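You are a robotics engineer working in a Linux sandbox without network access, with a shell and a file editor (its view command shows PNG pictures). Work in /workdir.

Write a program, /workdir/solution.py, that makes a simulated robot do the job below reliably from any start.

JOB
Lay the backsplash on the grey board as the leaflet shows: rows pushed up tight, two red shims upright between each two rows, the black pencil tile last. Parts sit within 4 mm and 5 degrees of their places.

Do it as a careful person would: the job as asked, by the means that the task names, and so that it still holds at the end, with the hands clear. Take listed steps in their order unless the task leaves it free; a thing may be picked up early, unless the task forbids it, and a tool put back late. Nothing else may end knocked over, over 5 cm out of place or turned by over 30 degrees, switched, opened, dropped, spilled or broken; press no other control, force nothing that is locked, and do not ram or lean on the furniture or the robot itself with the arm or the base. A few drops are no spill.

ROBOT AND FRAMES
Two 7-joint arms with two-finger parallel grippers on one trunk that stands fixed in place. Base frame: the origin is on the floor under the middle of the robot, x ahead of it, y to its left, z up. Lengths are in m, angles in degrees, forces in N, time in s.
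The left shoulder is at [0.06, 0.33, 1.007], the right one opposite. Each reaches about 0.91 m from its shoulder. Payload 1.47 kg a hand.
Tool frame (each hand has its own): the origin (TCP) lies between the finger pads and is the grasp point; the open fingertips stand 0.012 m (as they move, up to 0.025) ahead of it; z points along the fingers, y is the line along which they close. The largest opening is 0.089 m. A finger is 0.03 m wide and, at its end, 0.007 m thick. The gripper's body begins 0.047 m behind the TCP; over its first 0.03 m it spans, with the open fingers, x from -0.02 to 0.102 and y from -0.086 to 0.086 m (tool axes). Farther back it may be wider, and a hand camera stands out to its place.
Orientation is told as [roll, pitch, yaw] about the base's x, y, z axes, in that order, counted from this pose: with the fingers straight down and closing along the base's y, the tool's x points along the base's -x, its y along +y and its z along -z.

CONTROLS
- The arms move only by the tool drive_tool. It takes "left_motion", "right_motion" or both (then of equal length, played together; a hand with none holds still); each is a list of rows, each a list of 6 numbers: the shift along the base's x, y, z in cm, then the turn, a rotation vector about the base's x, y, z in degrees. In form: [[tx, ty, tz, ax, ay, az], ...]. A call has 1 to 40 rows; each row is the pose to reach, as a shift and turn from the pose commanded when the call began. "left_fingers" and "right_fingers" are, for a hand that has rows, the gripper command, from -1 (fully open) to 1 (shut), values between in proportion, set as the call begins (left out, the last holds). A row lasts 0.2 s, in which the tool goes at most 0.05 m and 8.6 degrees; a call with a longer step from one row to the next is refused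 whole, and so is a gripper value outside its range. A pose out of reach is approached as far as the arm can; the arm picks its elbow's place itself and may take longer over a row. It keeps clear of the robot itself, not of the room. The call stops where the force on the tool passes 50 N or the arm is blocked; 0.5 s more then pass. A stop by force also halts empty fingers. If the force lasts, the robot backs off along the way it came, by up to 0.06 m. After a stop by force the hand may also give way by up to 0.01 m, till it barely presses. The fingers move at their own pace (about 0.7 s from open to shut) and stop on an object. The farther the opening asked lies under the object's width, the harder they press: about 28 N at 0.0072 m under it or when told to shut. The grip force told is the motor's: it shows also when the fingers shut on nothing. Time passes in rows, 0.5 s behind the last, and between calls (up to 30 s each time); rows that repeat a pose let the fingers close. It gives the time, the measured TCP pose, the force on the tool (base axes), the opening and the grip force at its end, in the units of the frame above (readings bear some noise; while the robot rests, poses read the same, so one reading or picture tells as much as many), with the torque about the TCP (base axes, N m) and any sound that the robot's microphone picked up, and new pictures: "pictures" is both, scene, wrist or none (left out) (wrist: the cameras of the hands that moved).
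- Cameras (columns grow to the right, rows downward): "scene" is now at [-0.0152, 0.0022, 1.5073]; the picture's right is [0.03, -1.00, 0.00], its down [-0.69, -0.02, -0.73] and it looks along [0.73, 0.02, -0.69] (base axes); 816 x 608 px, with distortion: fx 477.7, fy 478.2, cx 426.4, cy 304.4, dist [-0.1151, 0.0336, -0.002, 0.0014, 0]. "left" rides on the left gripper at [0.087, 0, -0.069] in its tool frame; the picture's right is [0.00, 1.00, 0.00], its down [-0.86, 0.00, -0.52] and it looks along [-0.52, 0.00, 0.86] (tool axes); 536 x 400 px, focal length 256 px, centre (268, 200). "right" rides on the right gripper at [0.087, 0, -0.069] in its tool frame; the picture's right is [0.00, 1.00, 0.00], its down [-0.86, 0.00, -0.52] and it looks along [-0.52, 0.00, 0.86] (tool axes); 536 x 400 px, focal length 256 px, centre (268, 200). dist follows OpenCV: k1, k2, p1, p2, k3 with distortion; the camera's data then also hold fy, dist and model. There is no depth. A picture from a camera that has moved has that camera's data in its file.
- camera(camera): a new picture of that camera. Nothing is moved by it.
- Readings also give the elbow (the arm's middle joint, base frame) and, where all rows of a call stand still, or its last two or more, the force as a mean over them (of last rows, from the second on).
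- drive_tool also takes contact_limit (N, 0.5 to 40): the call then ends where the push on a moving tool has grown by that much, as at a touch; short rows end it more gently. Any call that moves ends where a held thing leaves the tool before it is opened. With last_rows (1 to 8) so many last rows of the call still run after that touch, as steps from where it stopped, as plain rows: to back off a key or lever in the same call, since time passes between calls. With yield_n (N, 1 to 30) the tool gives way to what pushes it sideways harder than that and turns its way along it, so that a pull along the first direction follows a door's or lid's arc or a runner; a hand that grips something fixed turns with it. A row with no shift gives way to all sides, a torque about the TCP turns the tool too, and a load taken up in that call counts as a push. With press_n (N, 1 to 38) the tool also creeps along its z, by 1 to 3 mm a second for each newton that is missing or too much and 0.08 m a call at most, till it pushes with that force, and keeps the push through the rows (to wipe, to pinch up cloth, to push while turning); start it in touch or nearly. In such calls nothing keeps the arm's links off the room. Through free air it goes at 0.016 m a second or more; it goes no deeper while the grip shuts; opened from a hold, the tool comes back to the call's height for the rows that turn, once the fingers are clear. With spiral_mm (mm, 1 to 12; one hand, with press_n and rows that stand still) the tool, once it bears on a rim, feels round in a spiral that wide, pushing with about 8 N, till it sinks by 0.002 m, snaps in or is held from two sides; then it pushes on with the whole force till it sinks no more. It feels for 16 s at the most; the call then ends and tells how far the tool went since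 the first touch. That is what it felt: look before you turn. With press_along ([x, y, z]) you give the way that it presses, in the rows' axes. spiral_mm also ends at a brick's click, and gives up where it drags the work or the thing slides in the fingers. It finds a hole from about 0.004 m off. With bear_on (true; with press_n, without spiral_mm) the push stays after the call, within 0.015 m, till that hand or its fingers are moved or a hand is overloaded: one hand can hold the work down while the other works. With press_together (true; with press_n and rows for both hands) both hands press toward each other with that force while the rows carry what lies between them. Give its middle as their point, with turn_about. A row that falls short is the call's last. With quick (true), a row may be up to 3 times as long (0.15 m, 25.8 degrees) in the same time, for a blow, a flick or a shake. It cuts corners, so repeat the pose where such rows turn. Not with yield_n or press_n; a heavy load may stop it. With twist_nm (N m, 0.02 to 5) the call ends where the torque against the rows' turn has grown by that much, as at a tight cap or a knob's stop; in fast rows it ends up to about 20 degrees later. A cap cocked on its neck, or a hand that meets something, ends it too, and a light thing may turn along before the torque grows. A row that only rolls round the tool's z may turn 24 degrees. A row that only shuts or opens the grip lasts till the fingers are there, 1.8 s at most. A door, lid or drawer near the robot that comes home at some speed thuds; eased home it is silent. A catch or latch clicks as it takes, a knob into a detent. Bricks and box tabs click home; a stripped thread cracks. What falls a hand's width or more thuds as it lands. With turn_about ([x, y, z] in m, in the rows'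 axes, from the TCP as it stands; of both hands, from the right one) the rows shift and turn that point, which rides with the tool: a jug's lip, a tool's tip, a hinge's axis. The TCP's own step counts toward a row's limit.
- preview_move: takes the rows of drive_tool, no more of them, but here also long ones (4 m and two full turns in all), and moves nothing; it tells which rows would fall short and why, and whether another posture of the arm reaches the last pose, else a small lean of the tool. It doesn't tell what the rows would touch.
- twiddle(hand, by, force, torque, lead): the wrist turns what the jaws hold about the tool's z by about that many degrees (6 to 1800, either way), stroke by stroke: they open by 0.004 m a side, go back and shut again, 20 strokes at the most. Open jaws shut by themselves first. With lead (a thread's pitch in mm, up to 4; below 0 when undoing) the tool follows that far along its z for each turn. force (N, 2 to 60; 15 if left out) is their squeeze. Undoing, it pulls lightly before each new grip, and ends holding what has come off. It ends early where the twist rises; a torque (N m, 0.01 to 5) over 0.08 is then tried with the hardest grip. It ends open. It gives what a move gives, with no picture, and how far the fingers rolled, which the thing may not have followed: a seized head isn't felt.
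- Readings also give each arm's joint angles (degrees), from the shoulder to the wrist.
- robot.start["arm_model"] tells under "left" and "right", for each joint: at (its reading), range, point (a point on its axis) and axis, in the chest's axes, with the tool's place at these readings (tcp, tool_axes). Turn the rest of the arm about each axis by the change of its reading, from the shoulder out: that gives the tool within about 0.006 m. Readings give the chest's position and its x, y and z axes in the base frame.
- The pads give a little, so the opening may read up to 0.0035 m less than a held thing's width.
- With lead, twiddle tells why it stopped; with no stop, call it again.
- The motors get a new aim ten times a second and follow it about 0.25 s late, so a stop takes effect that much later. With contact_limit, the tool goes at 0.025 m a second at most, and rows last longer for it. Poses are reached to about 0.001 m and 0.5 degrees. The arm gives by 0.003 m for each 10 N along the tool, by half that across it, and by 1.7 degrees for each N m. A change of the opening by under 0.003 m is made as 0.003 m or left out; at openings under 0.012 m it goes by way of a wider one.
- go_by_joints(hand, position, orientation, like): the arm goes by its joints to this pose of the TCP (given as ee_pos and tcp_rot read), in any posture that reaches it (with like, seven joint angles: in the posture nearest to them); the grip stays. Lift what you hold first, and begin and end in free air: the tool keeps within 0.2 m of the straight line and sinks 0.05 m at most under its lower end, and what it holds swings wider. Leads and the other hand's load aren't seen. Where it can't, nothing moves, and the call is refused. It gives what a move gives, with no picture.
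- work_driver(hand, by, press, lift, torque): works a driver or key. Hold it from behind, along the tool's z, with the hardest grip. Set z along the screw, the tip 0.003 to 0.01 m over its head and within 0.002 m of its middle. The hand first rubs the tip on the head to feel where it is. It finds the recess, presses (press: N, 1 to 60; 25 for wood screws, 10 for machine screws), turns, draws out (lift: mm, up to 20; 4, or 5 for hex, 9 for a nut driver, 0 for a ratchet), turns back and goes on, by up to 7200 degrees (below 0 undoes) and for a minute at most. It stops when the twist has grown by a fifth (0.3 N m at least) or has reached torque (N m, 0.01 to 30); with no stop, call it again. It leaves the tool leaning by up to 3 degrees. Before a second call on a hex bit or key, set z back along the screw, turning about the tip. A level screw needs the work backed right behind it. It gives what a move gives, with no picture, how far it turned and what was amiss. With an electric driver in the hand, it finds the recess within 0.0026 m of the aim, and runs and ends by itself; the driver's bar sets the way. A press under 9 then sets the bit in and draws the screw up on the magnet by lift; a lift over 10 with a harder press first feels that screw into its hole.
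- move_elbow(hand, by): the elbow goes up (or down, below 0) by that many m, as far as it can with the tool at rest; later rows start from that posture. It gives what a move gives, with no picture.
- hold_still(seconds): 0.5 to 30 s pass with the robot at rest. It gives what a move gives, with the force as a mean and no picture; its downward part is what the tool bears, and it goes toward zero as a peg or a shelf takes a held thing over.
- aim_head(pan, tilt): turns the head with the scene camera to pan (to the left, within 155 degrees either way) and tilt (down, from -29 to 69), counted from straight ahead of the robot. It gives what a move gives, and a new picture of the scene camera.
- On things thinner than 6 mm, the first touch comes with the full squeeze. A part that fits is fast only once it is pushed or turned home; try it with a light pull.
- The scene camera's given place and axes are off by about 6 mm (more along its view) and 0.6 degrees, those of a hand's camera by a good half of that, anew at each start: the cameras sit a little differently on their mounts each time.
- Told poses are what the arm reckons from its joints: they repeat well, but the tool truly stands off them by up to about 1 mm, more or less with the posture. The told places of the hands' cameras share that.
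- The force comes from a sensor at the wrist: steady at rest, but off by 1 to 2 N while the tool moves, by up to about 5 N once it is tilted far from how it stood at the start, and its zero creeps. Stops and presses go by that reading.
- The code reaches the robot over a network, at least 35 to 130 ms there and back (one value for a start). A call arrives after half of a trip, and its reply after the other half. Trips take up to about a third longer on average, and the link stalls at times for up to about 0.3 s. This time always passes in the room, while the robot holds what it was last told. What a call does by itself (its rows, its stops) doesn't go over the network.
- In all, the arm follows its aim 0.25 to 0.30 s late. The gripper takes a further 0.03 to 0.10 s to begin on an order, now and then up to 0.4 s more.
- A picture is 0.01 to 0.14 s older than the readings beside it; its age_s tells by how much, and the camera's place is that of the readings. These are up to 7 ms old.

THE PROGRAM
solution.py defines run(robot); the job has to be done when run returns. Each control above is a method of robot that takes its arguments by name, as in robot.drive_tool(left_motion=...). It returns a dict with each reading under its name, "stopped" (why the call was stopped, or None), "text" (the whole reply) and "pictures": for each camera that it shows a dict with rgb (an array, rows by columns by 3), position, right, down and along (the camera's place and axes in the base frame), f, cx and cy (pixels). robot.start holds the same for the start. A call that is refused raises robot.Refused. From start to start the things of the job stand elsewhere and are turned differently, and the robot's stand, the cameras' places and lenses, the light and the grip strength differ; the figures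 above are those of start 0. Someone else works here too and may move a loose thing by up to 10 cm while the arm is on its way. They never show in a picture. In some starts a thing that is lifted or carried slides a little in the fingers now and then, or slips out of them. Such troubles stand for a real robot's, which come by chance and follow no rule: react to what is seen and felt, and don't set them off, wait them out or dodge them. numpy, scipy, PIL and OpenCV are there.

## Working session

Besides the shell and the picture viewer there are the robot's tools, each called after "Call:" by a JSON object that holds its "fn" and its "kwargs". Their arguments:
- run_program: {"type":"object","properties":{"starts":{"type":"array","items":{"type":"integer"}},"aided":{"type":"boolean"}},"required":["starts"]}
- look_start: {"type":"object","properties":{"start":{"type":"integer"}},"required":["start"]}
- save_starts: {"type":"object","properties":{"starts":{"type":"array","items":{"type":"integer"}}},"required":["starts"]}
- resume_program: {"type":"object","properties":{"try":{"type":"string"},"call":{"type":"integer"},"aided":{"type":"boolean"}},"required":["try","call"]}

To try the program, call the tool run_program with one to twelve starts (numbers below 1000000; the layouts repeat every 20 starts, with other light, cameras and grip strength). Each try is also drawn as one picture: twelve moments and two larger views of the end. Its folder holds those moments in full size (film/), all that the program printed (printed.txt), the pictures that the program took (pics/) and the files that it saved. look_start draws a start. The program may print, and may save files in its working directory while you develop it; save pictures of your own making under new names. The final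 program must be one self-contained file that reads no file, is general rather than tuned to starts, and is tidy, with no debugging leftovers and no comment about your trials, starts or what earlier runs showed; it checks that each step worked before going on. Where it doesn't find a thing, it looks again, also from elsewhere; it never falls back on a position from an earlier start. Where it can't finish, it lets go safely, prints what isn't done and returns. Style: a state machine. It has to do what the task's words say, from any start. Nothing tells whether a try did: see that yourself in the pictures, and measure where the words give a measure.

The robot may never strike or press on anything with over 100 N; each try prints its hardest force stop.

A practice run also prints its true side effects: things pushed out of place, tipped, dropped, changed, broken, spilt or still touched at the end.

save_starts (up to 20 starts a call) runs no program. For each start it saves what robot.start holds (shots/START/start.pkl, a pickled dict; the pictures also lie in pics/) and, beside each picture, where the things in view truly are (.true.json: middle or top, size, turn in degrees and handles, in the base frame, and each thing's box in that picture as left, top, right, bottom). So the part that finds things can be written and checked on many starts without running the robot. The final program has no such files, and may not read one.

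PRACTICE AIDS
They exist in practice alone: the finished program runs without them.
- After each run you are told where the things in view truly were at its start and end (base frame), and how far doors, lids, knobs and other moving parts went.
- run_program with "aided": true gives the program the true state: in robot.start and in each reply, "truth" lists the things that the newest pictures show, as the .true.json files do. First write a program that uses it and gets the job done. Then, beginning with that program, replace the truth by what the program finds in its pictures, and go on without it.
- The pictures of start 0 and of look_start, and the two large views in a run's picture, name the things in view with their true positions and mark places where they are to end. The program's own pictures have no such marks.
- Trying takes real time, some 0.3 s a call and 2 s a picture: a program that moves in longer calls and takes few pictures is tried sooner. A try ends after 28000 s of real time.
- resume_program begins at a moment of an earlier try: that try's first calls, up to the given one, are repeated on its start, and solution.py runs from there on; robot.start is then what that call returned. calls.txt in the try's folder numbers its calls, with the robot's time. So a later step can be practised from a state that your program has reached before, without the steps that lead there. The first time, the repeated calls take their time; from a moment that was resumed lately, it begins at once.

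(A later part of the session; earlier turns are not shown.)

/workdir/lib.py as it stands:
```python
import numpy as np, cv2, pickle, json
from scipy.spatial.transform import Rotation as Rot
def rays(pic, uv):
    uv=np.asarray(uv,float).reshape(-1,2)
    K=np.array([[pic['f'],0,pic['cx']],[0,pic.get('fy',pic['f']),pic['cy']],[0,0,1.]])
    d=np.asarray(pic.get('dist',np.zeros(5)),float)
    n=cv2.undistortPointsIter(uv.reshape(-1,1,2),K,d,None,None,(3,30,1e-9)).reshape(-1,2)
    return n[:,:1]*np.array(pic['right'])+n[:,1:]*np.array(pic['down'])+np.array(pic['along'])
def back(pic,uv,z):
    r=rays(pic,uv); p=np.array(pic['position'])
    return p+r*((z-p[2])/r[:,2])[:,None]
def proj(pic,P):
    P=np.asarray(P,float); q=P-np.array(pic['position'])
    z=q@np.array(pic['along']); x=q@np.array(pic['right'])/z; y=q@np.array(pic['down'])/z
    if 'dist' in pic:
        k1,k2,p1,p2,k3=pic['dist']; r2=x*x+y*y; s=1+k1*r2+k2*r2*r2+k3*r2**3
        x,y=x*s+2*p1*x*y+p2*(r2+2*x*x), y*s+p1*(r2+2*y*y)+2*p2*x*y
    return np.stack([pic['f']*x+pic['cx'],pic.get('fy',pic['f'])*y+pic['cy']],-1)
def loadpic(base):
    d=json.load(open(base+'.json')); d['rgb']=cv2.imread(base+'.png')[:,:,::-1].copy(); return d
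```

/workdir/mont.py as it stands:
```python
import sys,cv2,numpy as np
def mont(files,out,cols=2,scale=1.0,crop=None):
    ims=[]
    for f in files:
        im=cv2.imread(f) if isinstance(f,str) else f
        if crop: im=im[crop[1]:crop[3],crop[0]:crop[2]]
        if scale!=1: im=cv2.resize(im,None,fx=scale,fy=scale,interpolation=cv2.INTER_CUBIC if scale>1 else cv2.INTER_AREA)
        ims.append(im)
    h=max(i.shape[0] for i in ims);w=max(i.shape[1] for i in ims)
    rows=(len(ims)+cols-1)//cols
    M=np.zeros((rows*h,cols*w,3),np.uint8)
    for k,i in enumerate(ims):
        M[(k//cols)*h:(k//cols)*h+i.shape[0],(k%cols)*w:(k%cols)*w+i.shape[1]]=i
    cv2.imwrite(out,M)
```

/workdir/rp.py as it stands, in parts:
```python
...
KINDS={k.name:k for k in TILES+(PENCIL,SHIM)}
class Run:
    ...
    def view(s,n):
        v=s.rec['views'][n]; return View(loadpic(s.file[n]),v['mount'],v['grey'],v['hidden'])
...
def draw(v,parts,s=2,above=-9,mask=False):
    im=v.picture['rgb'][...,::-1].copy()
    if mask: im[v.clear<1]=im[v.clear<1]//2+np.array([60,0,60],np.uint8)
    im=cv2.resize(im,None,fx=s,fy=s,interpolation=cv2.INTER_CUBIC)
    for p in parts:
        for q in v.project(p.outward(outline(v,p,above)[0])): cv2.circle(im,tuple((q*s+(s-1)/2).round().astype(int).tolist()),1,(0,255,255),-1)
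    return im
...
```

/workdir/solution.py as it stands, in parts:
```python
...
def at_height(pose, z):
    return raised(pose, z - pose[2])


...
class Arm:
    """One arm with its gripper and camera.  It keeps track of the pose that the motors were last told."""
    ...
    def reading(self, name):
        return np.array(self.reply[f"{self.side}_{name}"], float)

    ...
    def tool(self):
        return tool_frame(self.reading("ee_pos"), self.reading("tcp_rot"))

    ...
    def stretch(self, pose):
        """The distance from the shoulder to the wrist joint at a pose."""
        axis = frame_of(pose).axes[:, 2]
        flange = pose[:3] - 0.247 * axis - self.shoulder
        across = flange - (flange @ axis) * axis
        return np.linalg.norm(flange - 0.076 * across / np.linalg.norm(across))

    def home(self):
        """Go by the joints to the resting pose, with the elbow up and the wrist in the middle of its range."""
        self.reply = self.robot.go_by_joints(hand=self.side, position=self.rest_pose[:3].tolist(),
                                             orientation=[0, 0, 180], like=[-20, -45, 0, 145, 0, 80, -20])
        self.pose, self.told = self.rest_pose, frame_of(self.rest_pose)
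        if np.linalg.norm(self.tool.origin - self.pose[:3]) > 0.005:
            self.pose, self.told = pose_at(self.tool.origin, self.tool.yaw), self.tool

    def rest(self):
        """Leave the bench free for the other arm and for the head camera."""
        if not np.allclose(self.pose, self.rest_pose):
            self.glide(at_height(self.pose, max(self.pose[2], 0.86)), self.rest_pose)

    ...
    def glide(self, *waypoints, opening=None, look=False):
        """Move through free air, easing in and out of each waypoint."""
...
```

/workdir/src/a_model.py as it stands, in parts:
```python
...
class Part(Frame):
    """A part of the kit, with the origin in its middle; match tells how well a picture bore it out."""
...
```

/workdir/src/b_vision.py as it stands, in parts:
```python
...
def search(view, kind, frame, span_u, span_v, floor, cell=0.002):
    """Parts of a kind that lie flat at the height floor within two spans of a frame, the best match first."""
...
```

View /workdir/v/a.png

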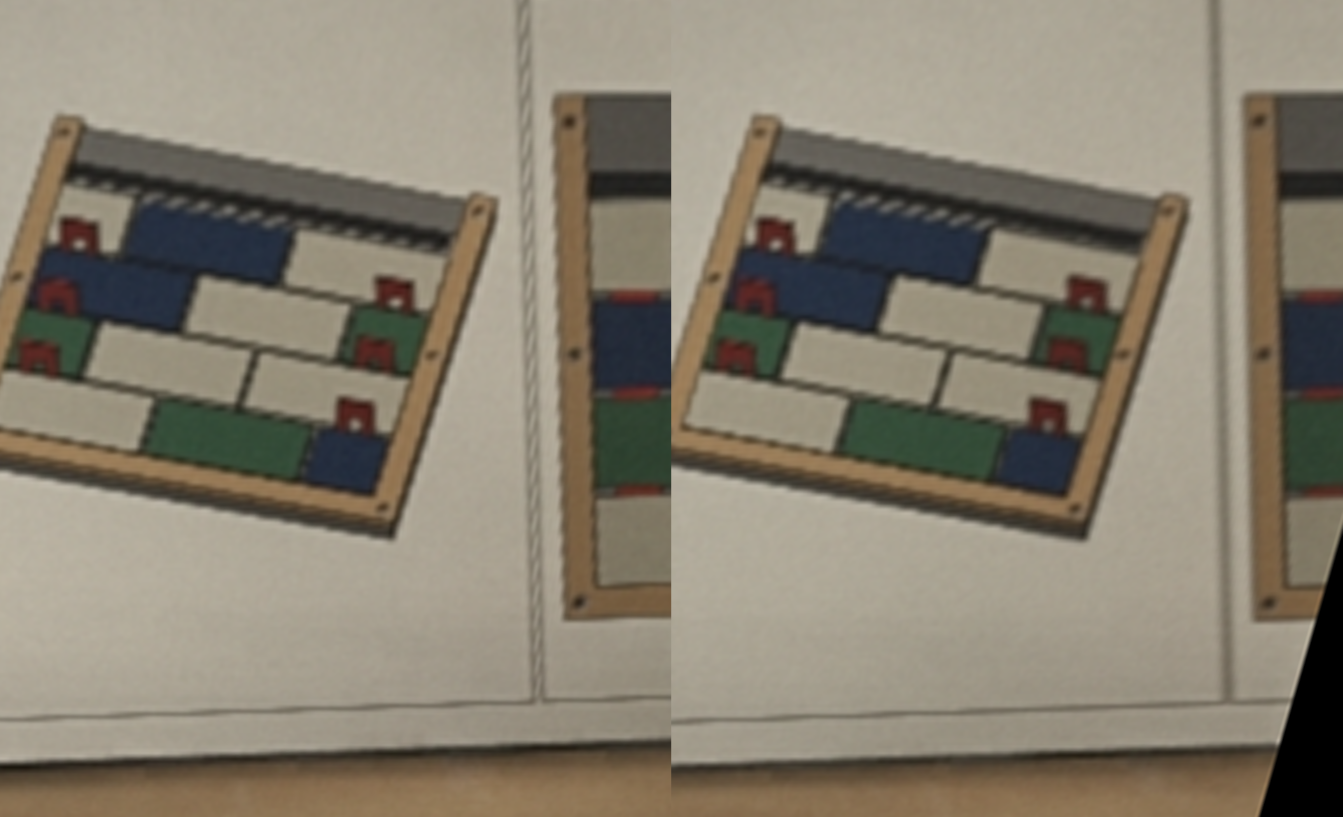

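```bash
cd /workdir && cat t_fit.py; python3 t_fit.py approach,carry,inspect 9 2>&1 | tail -60; cat > t2.py <<'E'
from rp import *
R=Run('9')
ims=[]
for n in (85,91,296,301):
    f=[f for f in R.fits if f['views']==[n]][0]; v=R.view(n)
    p=Part(f['out'][0],f['out'][1],KINDS[f['kind']])
    ims.append(draw(v,[p],2))
mont(ims,'v/a.png',2,0.8)
E
python3 t2.py
```

```text
from rp import *
st=sys.argv[1].split(',')
for r in sys.argv[2:]:
  R=Run(r)
  for f in R.fits:
    if f['state'] not in st: continue
    n=f['views'][0]; v=R.view(n); p=R.part(f); q=refine([v],p,f['freedom'],f['reach'],f['above'])
    T=R.rec['views'][n]['truth']; s=''
    if T:
        t=min(T,key=lambda t:np.linalg.norm(t['centre']-q.origin))
        if np.linalg.norm(t['centre']-q.origin)<0.02: s='err %s %.1f'%(((q.origin-t['centre'])*1000).round(1),wrap(q.yaw-t['yaw'],90))
    print(r,n,f['state'],R.pp(q),'was m%.2f'%f['out'][2],s)
9 103 approach white half tile [234.4 374.1  -6. ] [ 0.   0.  -8.2] m1.00 was m1.00 err [-0.6  0.3  0. ] -0.1
9 107 carry shim [ 56.6 110.6  70.8] [ 0.1  7.6 -0.3] m0.75 was m0.75 err [ 1.1 -0.6 -1.2] 1.9
9 112 inspect shim [ 35.1 110.5   0.4] [  0.1 -26.3   0.6] m1.00 was m1.00 err [ -5.4   0.2 -11.6] -0.3
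9 112 inspect shim [ 56.5 110.6  19.5] [ 179.6  -36.8 -179.5] m0.93 was m0.93 err [16.   0.4  7.5] -0.4
9 112 inspect shim [ 58.8 110.3  21.3] [-0.5 32.   0.4] m0.93 was m0.93 
9 114 approach shim [ 294.7 -353.7   13. ] [0.  0.  0.6] m1.00 was m1.00 
9 114 approach blue tile [ 193.7 -417.9   -6. ] [  0.    0.  -13.1] m0.98 was m0.98 err [ 1.4 -1.8  0. ] 1.1
9 114 approach green half tile [ 228.4 -321.4   -6. ] [ 0.   0.  11.7] m1.00 was m1.00 err [-0.1 -1.2  0. ] -0.2
9 118 carry shim [  54.5 -110.1   71.7] [-0.1  3.  -0.1] m0.75 was m0.75 
9 123 inspect shim [  49.  -110.4   20.1] [ -1.9 -76.9   1.1] m1.00 was m1.00 
9 123 inspect shim [  55.5 -110.5   20. ] [  7.1 -86.6  -8.1] m0.60 was m0.60 
9 123 inspect shim [  59.9 -110.6   20.6] [ 0.4 35.6  0. ] m0.93 was m0.93 
9 142 approach blue tile [ 192.5 -416.9   -6. ] [  0.    0.  -14.4] m1.00 was m1.00 err [ 0.2 -0.8  0. ] -0.3
9 142 approach blue tile [  59.6 -419.2   -6. ] [  0.    0.  -32.3] m1.00 was m1.00 err [ 2.3 -1.4  0. ] -0.2
9 142 approach green half tile [ 228.9 -321.    -6. ] [ 0.   0.  11.8] m1.00 was m1.00 err [ 0.4 -0.8  0. ] -0.0
9 146 carry blue tile [140.6  81.9  57.4] [ 0.3  0.2 90.2] m1.00 was m1.00 err [ 0.2 -0.1  0.4] 0.3
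9 152 inspect blue tile [140.4  81.8   5. ] [ 0.   0.  89.9] m1.00 was m1.00 err [ 0.  -1.3  0. ] 0.0
9 153 approach green half tile [ 228.4 -321.6   -6. ] [ 0.   0.  11.8] m1.00 was m1.00 err [-0.1 -1.4  0. ] -0.1
9 153 approach pencil tile [ 100.  -230.4   -3. ] [ 0.   0.  -8.6] m0.35 was m0.35 
9 157 carry green half tile [ 140.  -107.9   57.4] [ 0.1  3.1 90.3] m1.00 was m1.00 err [0.1 1.1 0.4] 0.5
9 163 inspect green half tile [ 140.1 -110.2    5. ] [ 0.  0. 90.] m0.98 was m0.98 err [ 0.2 -0.2  0. ] 0.1
9 165 approach white tile [ 29.1 407.6  -6. ] [ 0.   0.  13.8] m1.00 was m1.00 err [-0.1 -0.6  0. ] -0.1
9 169 carry white tile [140.8 -25.4  57.3] [ -0.3  -1.5 -90. ] m0.86 was m0.86 err [0.6 1.6 1.3] 0.1
9 174 inspect white tile [141.2 -27.4   5. ] [ 0.  0. 90.] m1.00 was m1.00 err [0.  1.6 0. ] 0.2
9 175 approach shim [296.4 226.9  13. ] [0.  0.  0.2] m0.87 was m0.87 
9 175 approach white tile [212.3 187.2  -6. ] [0.  0.  0.3] m1.00 was m1.00 err [-0.4 -0.7  0. ] 0.5
9 179 carry shim [109.2 110.6  71.6] [0.3 3.4 0.1] m0.67 was m0.67 
9 184 inspect shim [ 97.2 110.8  17.2] [ 175.3  -82.8 -177.7] m0.95 was m0.95 
9 184 inspect shim [113.4 110.9  19.9] [3.8 3.  1. ] m0.78 was m0.78 
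9 184 inspect shim [110.4 110.3  22.4] [-0.6 30.8 -2.8] m0.93 was m0.93 
9 186 approach shim [ 295.2 -229.9   13. ] [ 0.   0.  -0.4] m1.00 was m1.00 err [ 1.5 -1.5  0. ] -0.3
9 186 approach pencil tile [  93.6 -231.    -3. ] [ 0.  0. -8.] m0.69 was m0.69 
9 190 carry shim [ 108.5 -111.7   71.4] [0.1 3.2 0.1] m0.75 was m0.75 err [ 0.5 -1.8 -0.6] -0.8
9 195 inspect shim [  96.7 -110.4   16. ] [ -0.2 -16.5   0.5] m1.00 was m1.00 err [-3.2 -1.5  0. ] 0.6
9 195 inspect shim [ 110.2 -110.4   20. ] [ 0.2 29.6  0.2] m0.93 was m0.93 err [10.2 -1.4  4. ] 0.4
9 195 inspect shim [ 112.6 -110.8   21.4] [-0.4 10.  -2.3] m0.71 was m0.71 err [12.6 -1.9  5.4] -2.1
9 215 approach white half tile [235.3 374.2  -6. ] [ 0.   0.  -8.5] m1.00 was m1.00 err [0.3 0.4 0. ] -0.4
9 219 carry white half tile [194.5 113.   57.1] [  0.1  -1.6 -90. ] m1.00 was m1.00 err [0.  3.1 0.1] 0.1
9 225 inspect white half tile [196.2 109.    5. ] [ 0.   0.  89.9] m1.00 was m1.00 err [0.8 2.2 0. ] 0.1
9 226 approach white tile [211.9 187.7  -6. ] [0.  0.  0.3] m1.00 was m1.00 err [-0.7 -0.2  0. ] 0.5
9 233 approach white tile [212.9 196.4  -6. ] [0.  0.  2.7] m1.00 was m1.00 err [ 0.2 -0.5  0. ] -0.1
9 237 carry white tile [196.1 -82.1  57.5] [  0.4   0.9 -90.2] m0.93 was m0.93 err [0.  0.1 0.5] -0.1
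9 243 inspect white tile [195.5 -80.7   5. ] [ 0.   0.  89.9] m1.00 was m1.00 err [0.4 2.4 0. ] 0.0
9 245 approach blue tile [  58.2 -418.8   -6. ] [  0.   0. -32.] m1.00 was m1.00 err [ 0.9 -1.   0. ] 0.1
9 249 carry blue tile [194.8  27.3  56.8] [-0.1 -0.4 90. ] m0.99 was m0.99 err [ 0.5  0.4 -0.2] 0.2
9 255 inspect blue tile [194.6  25.7   5. ] [ 0.   0.  90.1] m1.00 was m1.00 err [ 0.3 -1.2  0. ] 0.2
9 256 approach shim [ 294.4 -291.6   13. ] [ 0.   0.  -0.7] m1.00 was m1.00 err [ 0.9 -1.2  0. ] -0.5
9 256 approach pencil tile [ 100.3 -228.1   -3. ] [ 0.   0.  -8.5] m0.67 was m0.67 
9 260 carry shim [ 163.9 -110.3   72.3] [ 0.1  2.3 -0.1] m0.77 was m0.77 err [-0.  -0.3  0.3] 0.0
9 265 inspect shim [ 152.6 -110.1   17.6] [-178.6  -80.5  178.6] m0.94 was m0.94 err [ 2.6 -1.1  5.6] -1.3
9 265 inspect shim [ 169.  -110.1   19.9] [0.2 7.7 0.2] m0.74 was m0.74 
9 265 inspect shim [ 164.9 -110.1   22.7] [-0.  32.4  0.5] m0.93 was m0.93 err [14.9 -1.  10.7] 0.6
9 267 approach shim [296.9 289.1  13. ] [0.  0.  0.2] m0.94 was m0.94 err [ 2.  -0.5  0. ] 0.4
9 271 carry shim [163.4 110.1  71. ] [ 0.1  3.  -0.3] m0.64 was m0.64 err [ 0.9  0.2 -0. ] 0.8
9 276 inspect shim [153.3 110.9  18.8] [-173.   -84.5  174.6] m0.94 was m0.94 err [ 3.8 -0.1  6.8] -7.2
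9 276 inspect shim [168.9 111.5  19.8] [ 1.2 -0.  -0.4] m0.74 was m0.74 
9 276 inspect shim [166.3 111.2  21.6] [-0.5 29.4 -1.2] m0.88 was m0.88 err [16.8  0.3  9.6] -3.1
9 296 approach pencil tile [ 100.4 -230.4   -3. ] [ 0.   0.  -7.8] m0.56 was m0.56 
9 301 approach pencil tile [ 101.  -229.2   -3. ] [ 0.   0.  -8.9] m0.58 was m0.58 
9 306 approach pencil tile [ 100.5 -229.3   -3. ] [ 0.   0.  -8.9] m0.60 was m0.60 
```

View /workdir/v/a.png

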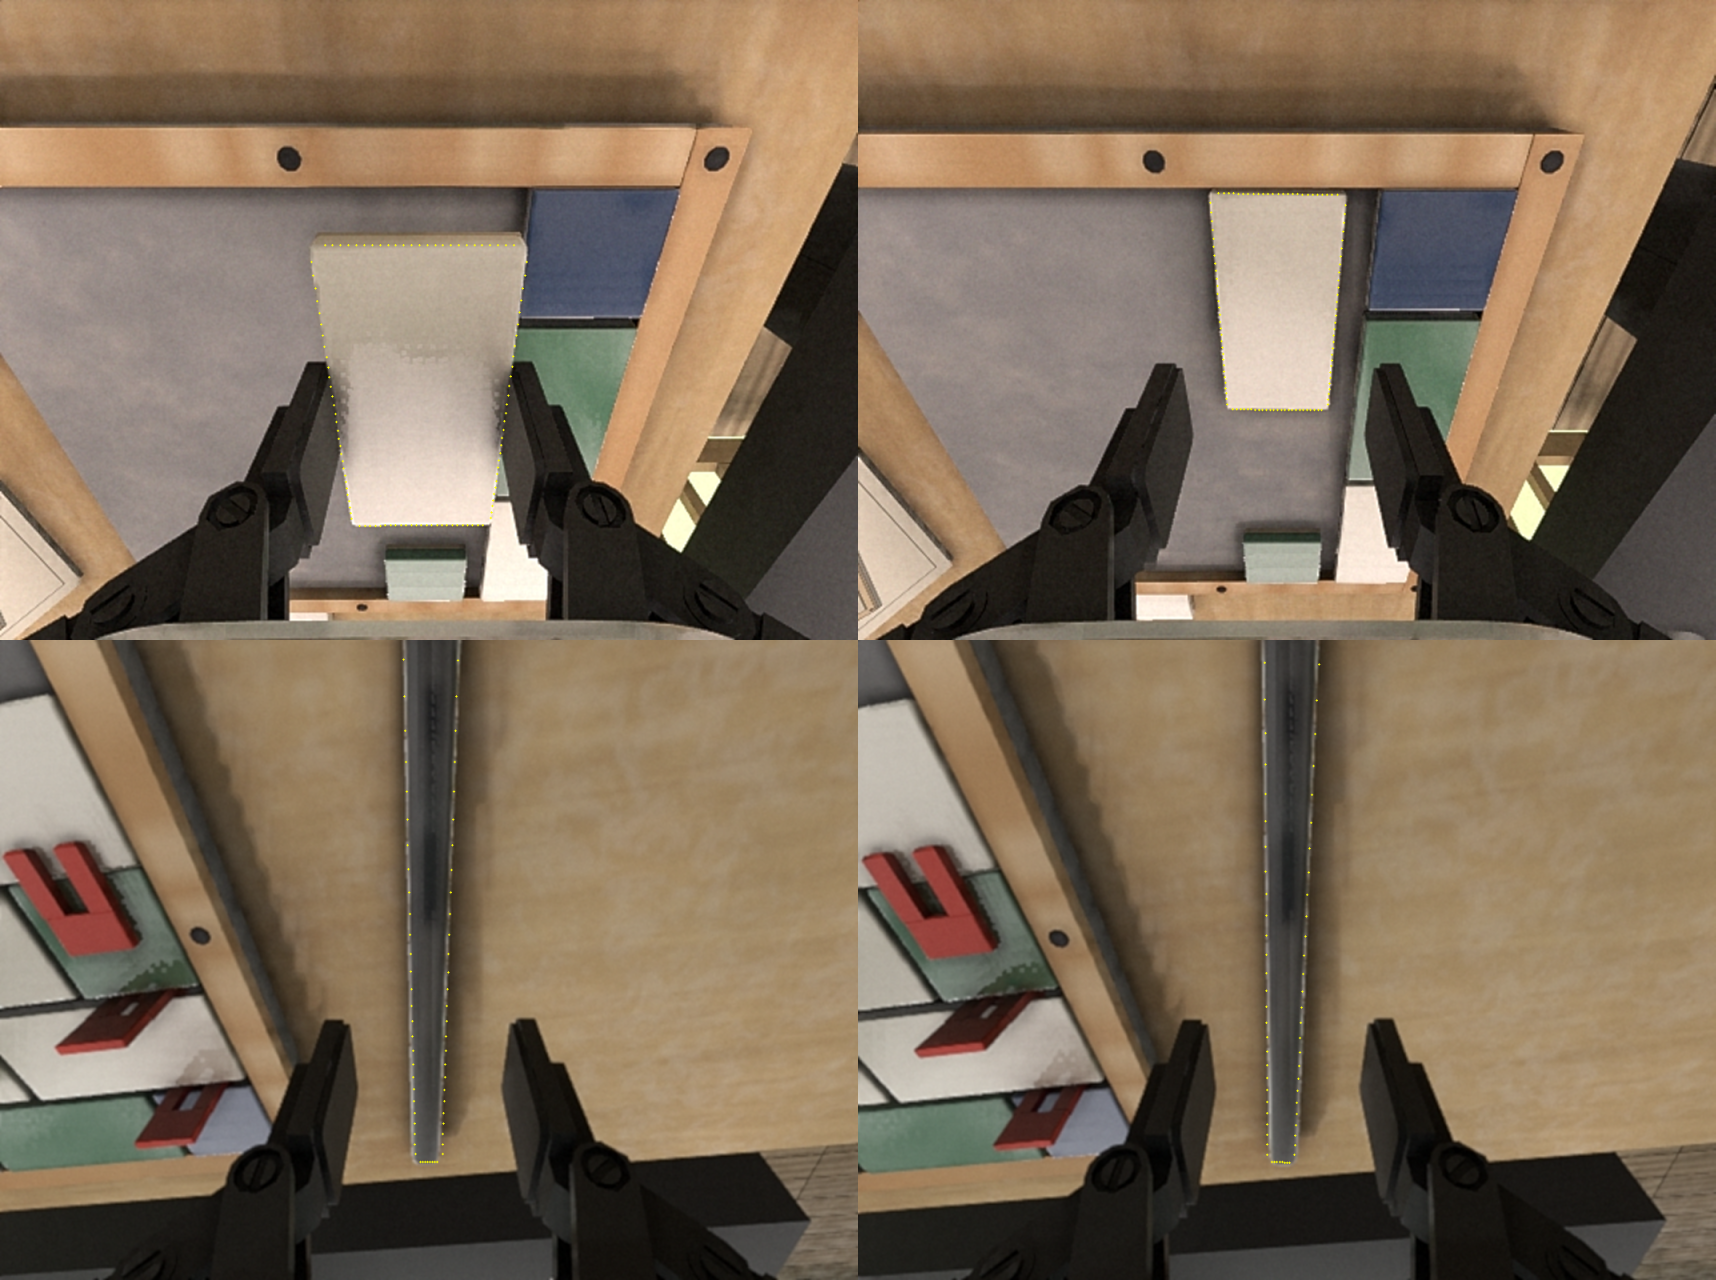

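```bash
cd /workdir && cat src/[a-c]_*.py > solution.py && cat >> solution.py <<'E'

def run(robot):
    np.set_printoptions(precision=4,suppress=True,linewidth=200)
    arms=[Arm(robot,"left"),Arm(robot,"right")]
    for a in arms: a.home()
    for a,ys in zip(arms,((0.312,0.25,0.188),(-0.392,-0.33,-0.268))):
        for y in ys:
            for z in (0.86,0.83):
                p=np.array([0.765,y,z,-90*a.sign,0])
                try:
                    a.glide(p)
                except Setback as e: print(e)
                print(a.side,y,z,"stretch %.4f"%a.stretch(p),(a.tool.origin-p[:3])*1000,a.reading("tcp_rot"),a.reading("joint angles"),a.reply["text"][:0])
            p=np.array([0.765,y,0.795,-90*a.sign,0])
            r=robot.preview_move(**{a.side+"_motion":[[0,0,-1,0,0,0],[0,0,-2,0,0,0],[0,0,-3,0,0,0],[0,0,-4,0,0,0]]})
            print(r["text"][:300])
            a.glide(at_height(a.pose,0.86)) if a.stretch(a.pose)<0.635 else None
        try: a.rest()
        except Setback as e: print(e)
E
python3 -m py_compile solution.py
```

```text
(no output)
```

Call:
{"fn": "run_program", "kwargs": {"starts": [0], "aided": true}}

```text
start 0: the program ran to its end; ended at 42 s after 24 calls; force stops 0; side effects: none; picture: runs/010_start0/film.png
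truly, at the start (base frame, m): white tile middle [0.477, 0.164, 0.745], turned -4.0 degrees; green tile middle [0.502, -0.344, 0.745], turned -3.0 degrees; blue half tile middle [0.616, -0.365, 0.745], turned -2.0 degrees; green half tile middle [0.595, 0.346, 0.745], turned -178.0 degrees; white tile middle [0.662, 0.254, 0.745], turned 9.0 degrees; white tile middle [0.477, 0.384, 0.745], turned 13.0 degrees; tile shim middle [0.765, 0.312, 0.764], turned -90.0 degrees; tile shim middle [0.765, -0.268, 0.764], turned -90.0 degrees; blue tile middle [0.629, -0.457, 0.745], turned 1.0 degrees; white tile middle [0.472, 0.301, 0.745], turned 7.0 degrees; green half tile middle [0.699, -0.303, 0.745], turned -120.0 degrees; tile shim middle [0.765, 0.25, 0.764], turned -90.0 degrees; tile shim middle [0.765, -0.33, 0.764], turned -90.0 degrees; white half tile middle [0.672, 0.342, 0.745], turned -2.0 degrees; blue tile middle [0.49, -0.454, 0.745], turned 10.0 degrees; white tile middle [0.632, 0.142, 0.745], turned 3.0 degrees
truly, at the end (base frame, m): white tile middle [0.477, 0.164, 0.745], turned -4.0 degrees; green tile middle [0.502, -0.344, 0.745], turned -3.0 degrees; blue half tile middle [0.616, -0.365, 0.745], turned -2.0 degrees; green half tile middle [0.595, 0.346, 0.745], turned -178.0 degrees; white tile middle [0.662, 0.254, 0.745], turned 9.0 degrees; white tile middle [0.477, 0.384, 0.745], turned 13.0 degrees; tile shim middle [0.765, 0.312, 0.764], turned -90.0 degrees; tile shim middle [0.765, -0.268, 0.764], turned -90.0 degrees; blue tile middle [0.629, -0.457, 0.745], turned 1.0 degrees; white tile middle [0.472, 0.301, 0.745], turned 7.0 degrees; green half tile middle [0.699, -0.303, 0.745], turned -120.0 degrees; tile shim middle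 [0.765, 0.25, 0.764], turned -90.0 degrees; tile shim middle [0.765, -0.33, 0.764], turned -90.0 degrees; white half tile middle [0.672, 0.342, 0.745], turned -2.0 degrees; blue tile middle [0.49, -0.454, 0.745], turned 10.0 degrees; white tile middle [0.632, 0.142, 0.745], turned 3.0 degrees
left 0.312 0.86 stretch 0.6371 [-0.1 -0.1 -0.5] [ 0.   0.  90.3] [ -1.8  59.1   7.7  45.   -6.8  76.2 -85.8] 
left 0.312 0.83 stretch 0.6331 [ 0.2  0.  -0.4] [ 0.1  0.  89.8] [ -2.   60.2   7.8  48.   -7.1  72.3 -86.1] 
every row is in reach
left 0.25 0.86 stretch 0.6414 [-0.4 -0.2  0.2] [ 0.1  0.  89.8] [  3.5  61.6   8.1  40.3  -7.3  78.5 -81.4] 
left 0.25 0.83 stretch 0.6374 [ 0.1  0.1 -0.1] [ 0.1  0.  89.8] [  3.2  62.4   8.1  43.9  -7.4  74.1 -81.2] 
every row is in reach
left 0.188 0.86 stretch 0.6509 [-1.3  0.5 -0.3] [-0.2  0.1 89.8] [  9.9  70.6   6.7  23.9  -6.3  85.5 -77.5] 
left 0.188 0.83 stretch 0.6470 [ 0.6 -0.2  0.7] [-0.1  0.  89.8] [ 10.9  69.2   1.6  31.   -1.5  79.7 -78.4] 
every row is in reach
right -0.392 0.86 stretch 0.6396 [0.  0.6 0. ] [  0.2  -0.2 -90. ] [ -6.8  59.9   4.6  43.3  -4.3  76.7 -93.5] 
right -0.392 0.83 stretch 0.6356 [ 0.1 -0.6 -0.3] [  0.2  -0.2 -90. ] [ -7.   60.7   4.7  46.8  -4.5  72.5 -93.4] 
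every row is in reach
right -0.33 0.86 stretch 0.6369 [ 0.  -0.1  0. ] [  0.2  -0.3 -90. ] [ -2.1  58.5   5.1  45.7  -4.8  75.7 -88.2] 
right -0.33 0.83 stretch 0.6329 [-0.3  0.  -0.1] [  0.2  -0.2 -90. ] [ -2.3  59.3   5.2  49.3  -4.9  71.4 -88. ] 
every row is in reach
right -0.268 0.86 stretch 0.6396 [-0.2 -0.1  0.3] [  0.2  -0.3 -90. ] [  2.9  59.8   5.6  43.5  -5.3  76.7 -83.1] 
right -0.268 0.83 stretch 0.6356 [-0.1  0.1 -0.9] [  0.1  -0.2 -90. ] [  2.7  60.8   5.6  46.8  -5.4  72.6 -82.9] 
every row is in reach
```

```bash
cd /workdir && python3 - <<'E'
import re,pickle,numpy as np
s=pickle.load(open('shots/0/start.pkl','rb')); print(s['arm_model']['left']['range'])
for side in 'lr':
    out=[]
    for l in open('runs/009_start2/log.txt'):
        m=re.search(r'#(\d+) t\S+ \w+ (\w) n(\d+) uvh\[(.*?)\].* j\[(.*?)\]',l)
        if m and m[2]==side and int(m[3])>12 and 'contact' not in l: out.append('%s %s | %s'%(m[1],np.array(m[4].split(),float).round().astype(int),' '.join(m[5].split())))
    print(side); print('\n'.join(out[::2]))
E
sed -E 's/ j\[[^]]*\]//' runs/009_start2/log.txt | cut -c1-150 | grep -A14 -m1 "^APPROACH .shim"; sed -E 's/ j\[[^]]*\]//' runs/009_start2/log.txt | cut -c1-130 | grep -B1 -A1 "contact_limit=\(5.0\|3.5\)" | grep -v "^--" | sed -n '12,60p' | grep -v "=4.0"
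```

```text
[[-175.0, 175.0], [-116.0, 118.0], [-175.0, 175.0], [-3.0, 181.0], [-175.0, 175.0], [-95.0, 178.0], [-175.0, 175.0]]
l
4 [110  -1 191] | -30 -11 72 130 -5 38 47
7 [70 90 80] | -2 1 35 141 -1 38 34
35 [36 82 77] | 15 -3 24 146 2 37 -53
64 [82 83 78] | -8 4 43 139 -4 38 38
74 [ 87 109  77] | 6 2 25 141 0 38 -59
85 [ 86 -83  77] | 20 25 32 113 -17 46 -29
96 [86 28 76] | 12 10 28 131 -7 40 -45
107 [ 55 111  99] | 15 -7 19 146 3 40 32
130 [132 110  78] | 18 8 10 133 -2 39 29
169 [140 -27  76] | 64 24 -25 113 15 46 -60
185 [-20 411 269] | 130 49 -159 144 15 83 -38
207 [-20 410 269] | 130 49 -159 145 15 83 -38
219 [194 110  77] | 149 -32 -119 118 -38 52 -39
237 [195 -82  77] | 175 -61 -111 87 -58 74 -18
267 [294 289  94] | 112 -56 -99 120 -80 54 52
289 [241  28  77] | 159 -57 -110 96 -57 70 62
r
11 [110   0 190] | -54 -9 99 125 -8 40 52
14 [ 70 -90  80] | -62 -30 98 134 42 49 7
23 [  36 -110   77] | -25 -8 63 147 12 38 -62
47 [ 36 -28  77] | -66 -14 113 136 20 40 -59
63 [ -22 -430  270] | -44 -48 16 145 12 81 -35
118 [  55 -110  100] | -24 -9 60 143 11 41 28
146 [140  83  77] | 8 41 48 97 -36 58 -22
157 [ 140 -109   77] | -23 18 54 128 -22 43 -44
186 [ 295 -228   94] | -116 -29 128 121 40 25 -15
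208 [186 -27  78] | -97 -38 125 108 38 55 10
249 [195  28  77] | 9 36 36 98 -25 54 -36
266 [ -22 -430  269] | 5 -48 -18 145 -13 82 -6
288 [ -22 -429  269] | 5 -48 -18 145 -13 82 -6
APPROACH [shim of row 2 at +110 mm]
   #103 t259.5 drive l n19 uvh[293.5 350.8  90.4] rot[  0.3   0.4 179.9] F[-0.7 -0.7  0.5] w0.0544  PIC 
        TRUE tile shim [295.  351.7  13. ] -90.0 tilt 0
  seen shim uvh [295.5 351.3  13. ] rpy [0.  0.  2.5] m1.00 ('left', array([2.6423, 0.    ]), 0.018)
GRIP [shim of row 2 at +110 mm]
   #104 t261.1 drive l n5 uvh[295.3 350.9  62.3] rot[   0.3    0.4 -177.5] F[-0.7 -0.5  0.3] w0.0376  
   #105 t263.8 drive l n10 uvh[295.4 351.   40.6] rot[   0.3    0.4 -177.5] F[-0.7 -0.7  0.2] w0.0376 contact_limit=4.0 
   #106 t265.4 drive l n4 uvh[295.4 351.   40.7] rot[   0.3    0.4 -177.5] F[-0.8 -0.6  0.5] w0.0260  
  held shim uvh [295.5 350.8  13. ] rpy [0.  0.  2.5] m0.00 in tool [-0.1 -0.  27.7] [ 0.3 -0.4 -0.1]
CARRY [shim of row 2 at +110 mm]
   #107 t269.4 drive l n17 uvh[ 55.4 110.6  99. ] rot[   0.1    0.6 -179.9] F[-0.5 -0.5  0.2] w0.0260  PIC 
        TRUE green half tile [ 85.5 110.1   5. ] -90.0 tilt 0
        TRUE tile shim [ 55.5 111.2  72. ] -92.0 tilt 0
  held shim uvh [ 56.6 110.5  70.8] rpy [ 0.1  7.6 -0.3] m0.00 in tool [ 0.9 -0.  28.2] [ 0.2 -8.2  0.2]
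SET_DOWN [shim of row 2 at +110 mm]
   #62 t161.8 drive r n5 uvh[  68. -110.   81.] rot[  0.    0.6 180. ] F[-0.5  0.   0. ] w0.0264  
   #67 t177.9 drive l n23 uvh[64.  82.9 22.8] rot[  0.2   0.5 180. ] F[ 0.4 -0.7 -0.6] w0.0704 contact_limit=5.0 stopped in row 23
   #68 t179.5 drive l n5 uvh[67.4 82.5 74. ] rot[  0.2   0.4 180. ] F[-0.4 -0.7  0. ] w0.0704  
   #127 t314.4 drive r n19 uvh[118.  -82.6  22.7] rot[  -0.1    1.  -179.8] F[ 0.7  0.4 -0.2] w0.0700 contact_limit=5.0 stopped in
   #128 t316.1 drive r n5 uvh[121.5 -82.9  74.4] rot[  -0.1    0.  -179.8] F[-0.2  0.2  0.1] w0.0700  
   #133 t331.4 drive l n19 uvh[115.4 110.   28.2] rot[  0.4   0.3 179.7] F[-0.2 -0.6  0.6] w0.0260 contact_limit=5.0 
   #134 t333.1 drive l n5 uvh[118.3 110.   80.5] rot[  0.4   0.3 179.7] F[-0.2 -0.8  0.5] w0.0260  
   #138 t341.0 drive l n14 uvh[120.   27.3  22.1] rot[  0.4   0.2 179.7] F[-0.4 -0.8  0.5] w0.0695 contact_limit=3.5 
   #139 t342.6 drive l n5 uvh[123.9  27.6  73.3] rot[  0.4   0.3 179.8] F[-0.4 -0.5  0.5] w0.0695  
   #199 t482.3 drive r n18 uvh[ 172.6 -110.8   29.1] rot[  -0.1    0.4 -179.7] F[ 1.8 -0.3  0.4] w0.0260 contact_limit=5.0 stopped
   #200 t484.0 drive r n5 uvh[ 176.4 -110.4   81.2] rot[  -0.2    0.3 -179.7] F[ 0.2 -0.3  0.6] w0.0260  
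   #205 t499.7 drive l n18 uvh[168.9  82.5  22.4] rot[ -0.1  -0.3 179.8] F[-0.1 -0.6  0.2] w0.0700 contact_limit=5.0 
   #206 t501.3 drive l n5 uvh[173.3  82.5  74.1] rot[ -0.1  -0.2 179.7] F[ 0.  -0.4  0.3] w0.0700  
   #211 t516.5 drive r n14 uvh[174.5 -27.8  22.1] rot[   0.     0.3 -179.8] F[ 0.5 -0.3  0.6] w0.0695 contact_limit=3.5 
   #212 t518.1 drive r n5 uvh[177.7 -27.3  73.6] rot[   0.     0.3 -179.8] F[ 0.3 -0.5  0.5] w0.0695  
   #280 t674.1 drive l n20 uvh[223.7 110.5  28.6] rot[ -0.1  -0.3 179.7] F[ 0.2 -0.8  0.6] w0.0260 contact_limit=5.0 
   #281 t675.7 drive l n5 uvh[228.1 110.   80.2] rot[ -0.1  -0.3 179.7] F[ 0.4 -0.7  0.5] w0.0260  
   #286 t691.9 drive r n19 uvh[223.8 -82.7  22. ] rot[  -0.3    0.2 -179.7] F[ 0.5 -0.2  0.7] w0.0700 contact_limit=5.0 
   #287 t693.5 drive r n5 uvh[227.8 -82.3  74.1] rot[  -0.3    0.3 -179.8] F[ 0.3 -0.2  0.6] w0.0700  
   #292 t708.9 drive l n13 uvh[228.6  27.5  22.2] rot[ -0.1  -0.2 179.7] F[ 0.3 -0.6  0.7] w0.0700 contact_limit=3.5 
   #293 t710.6 drive l n5 uvh[232.8  27.6  73.9] rot[ -0.1  -0.3 179.7] F[ 0.5 -0.5  0.7] w0.0700  
```

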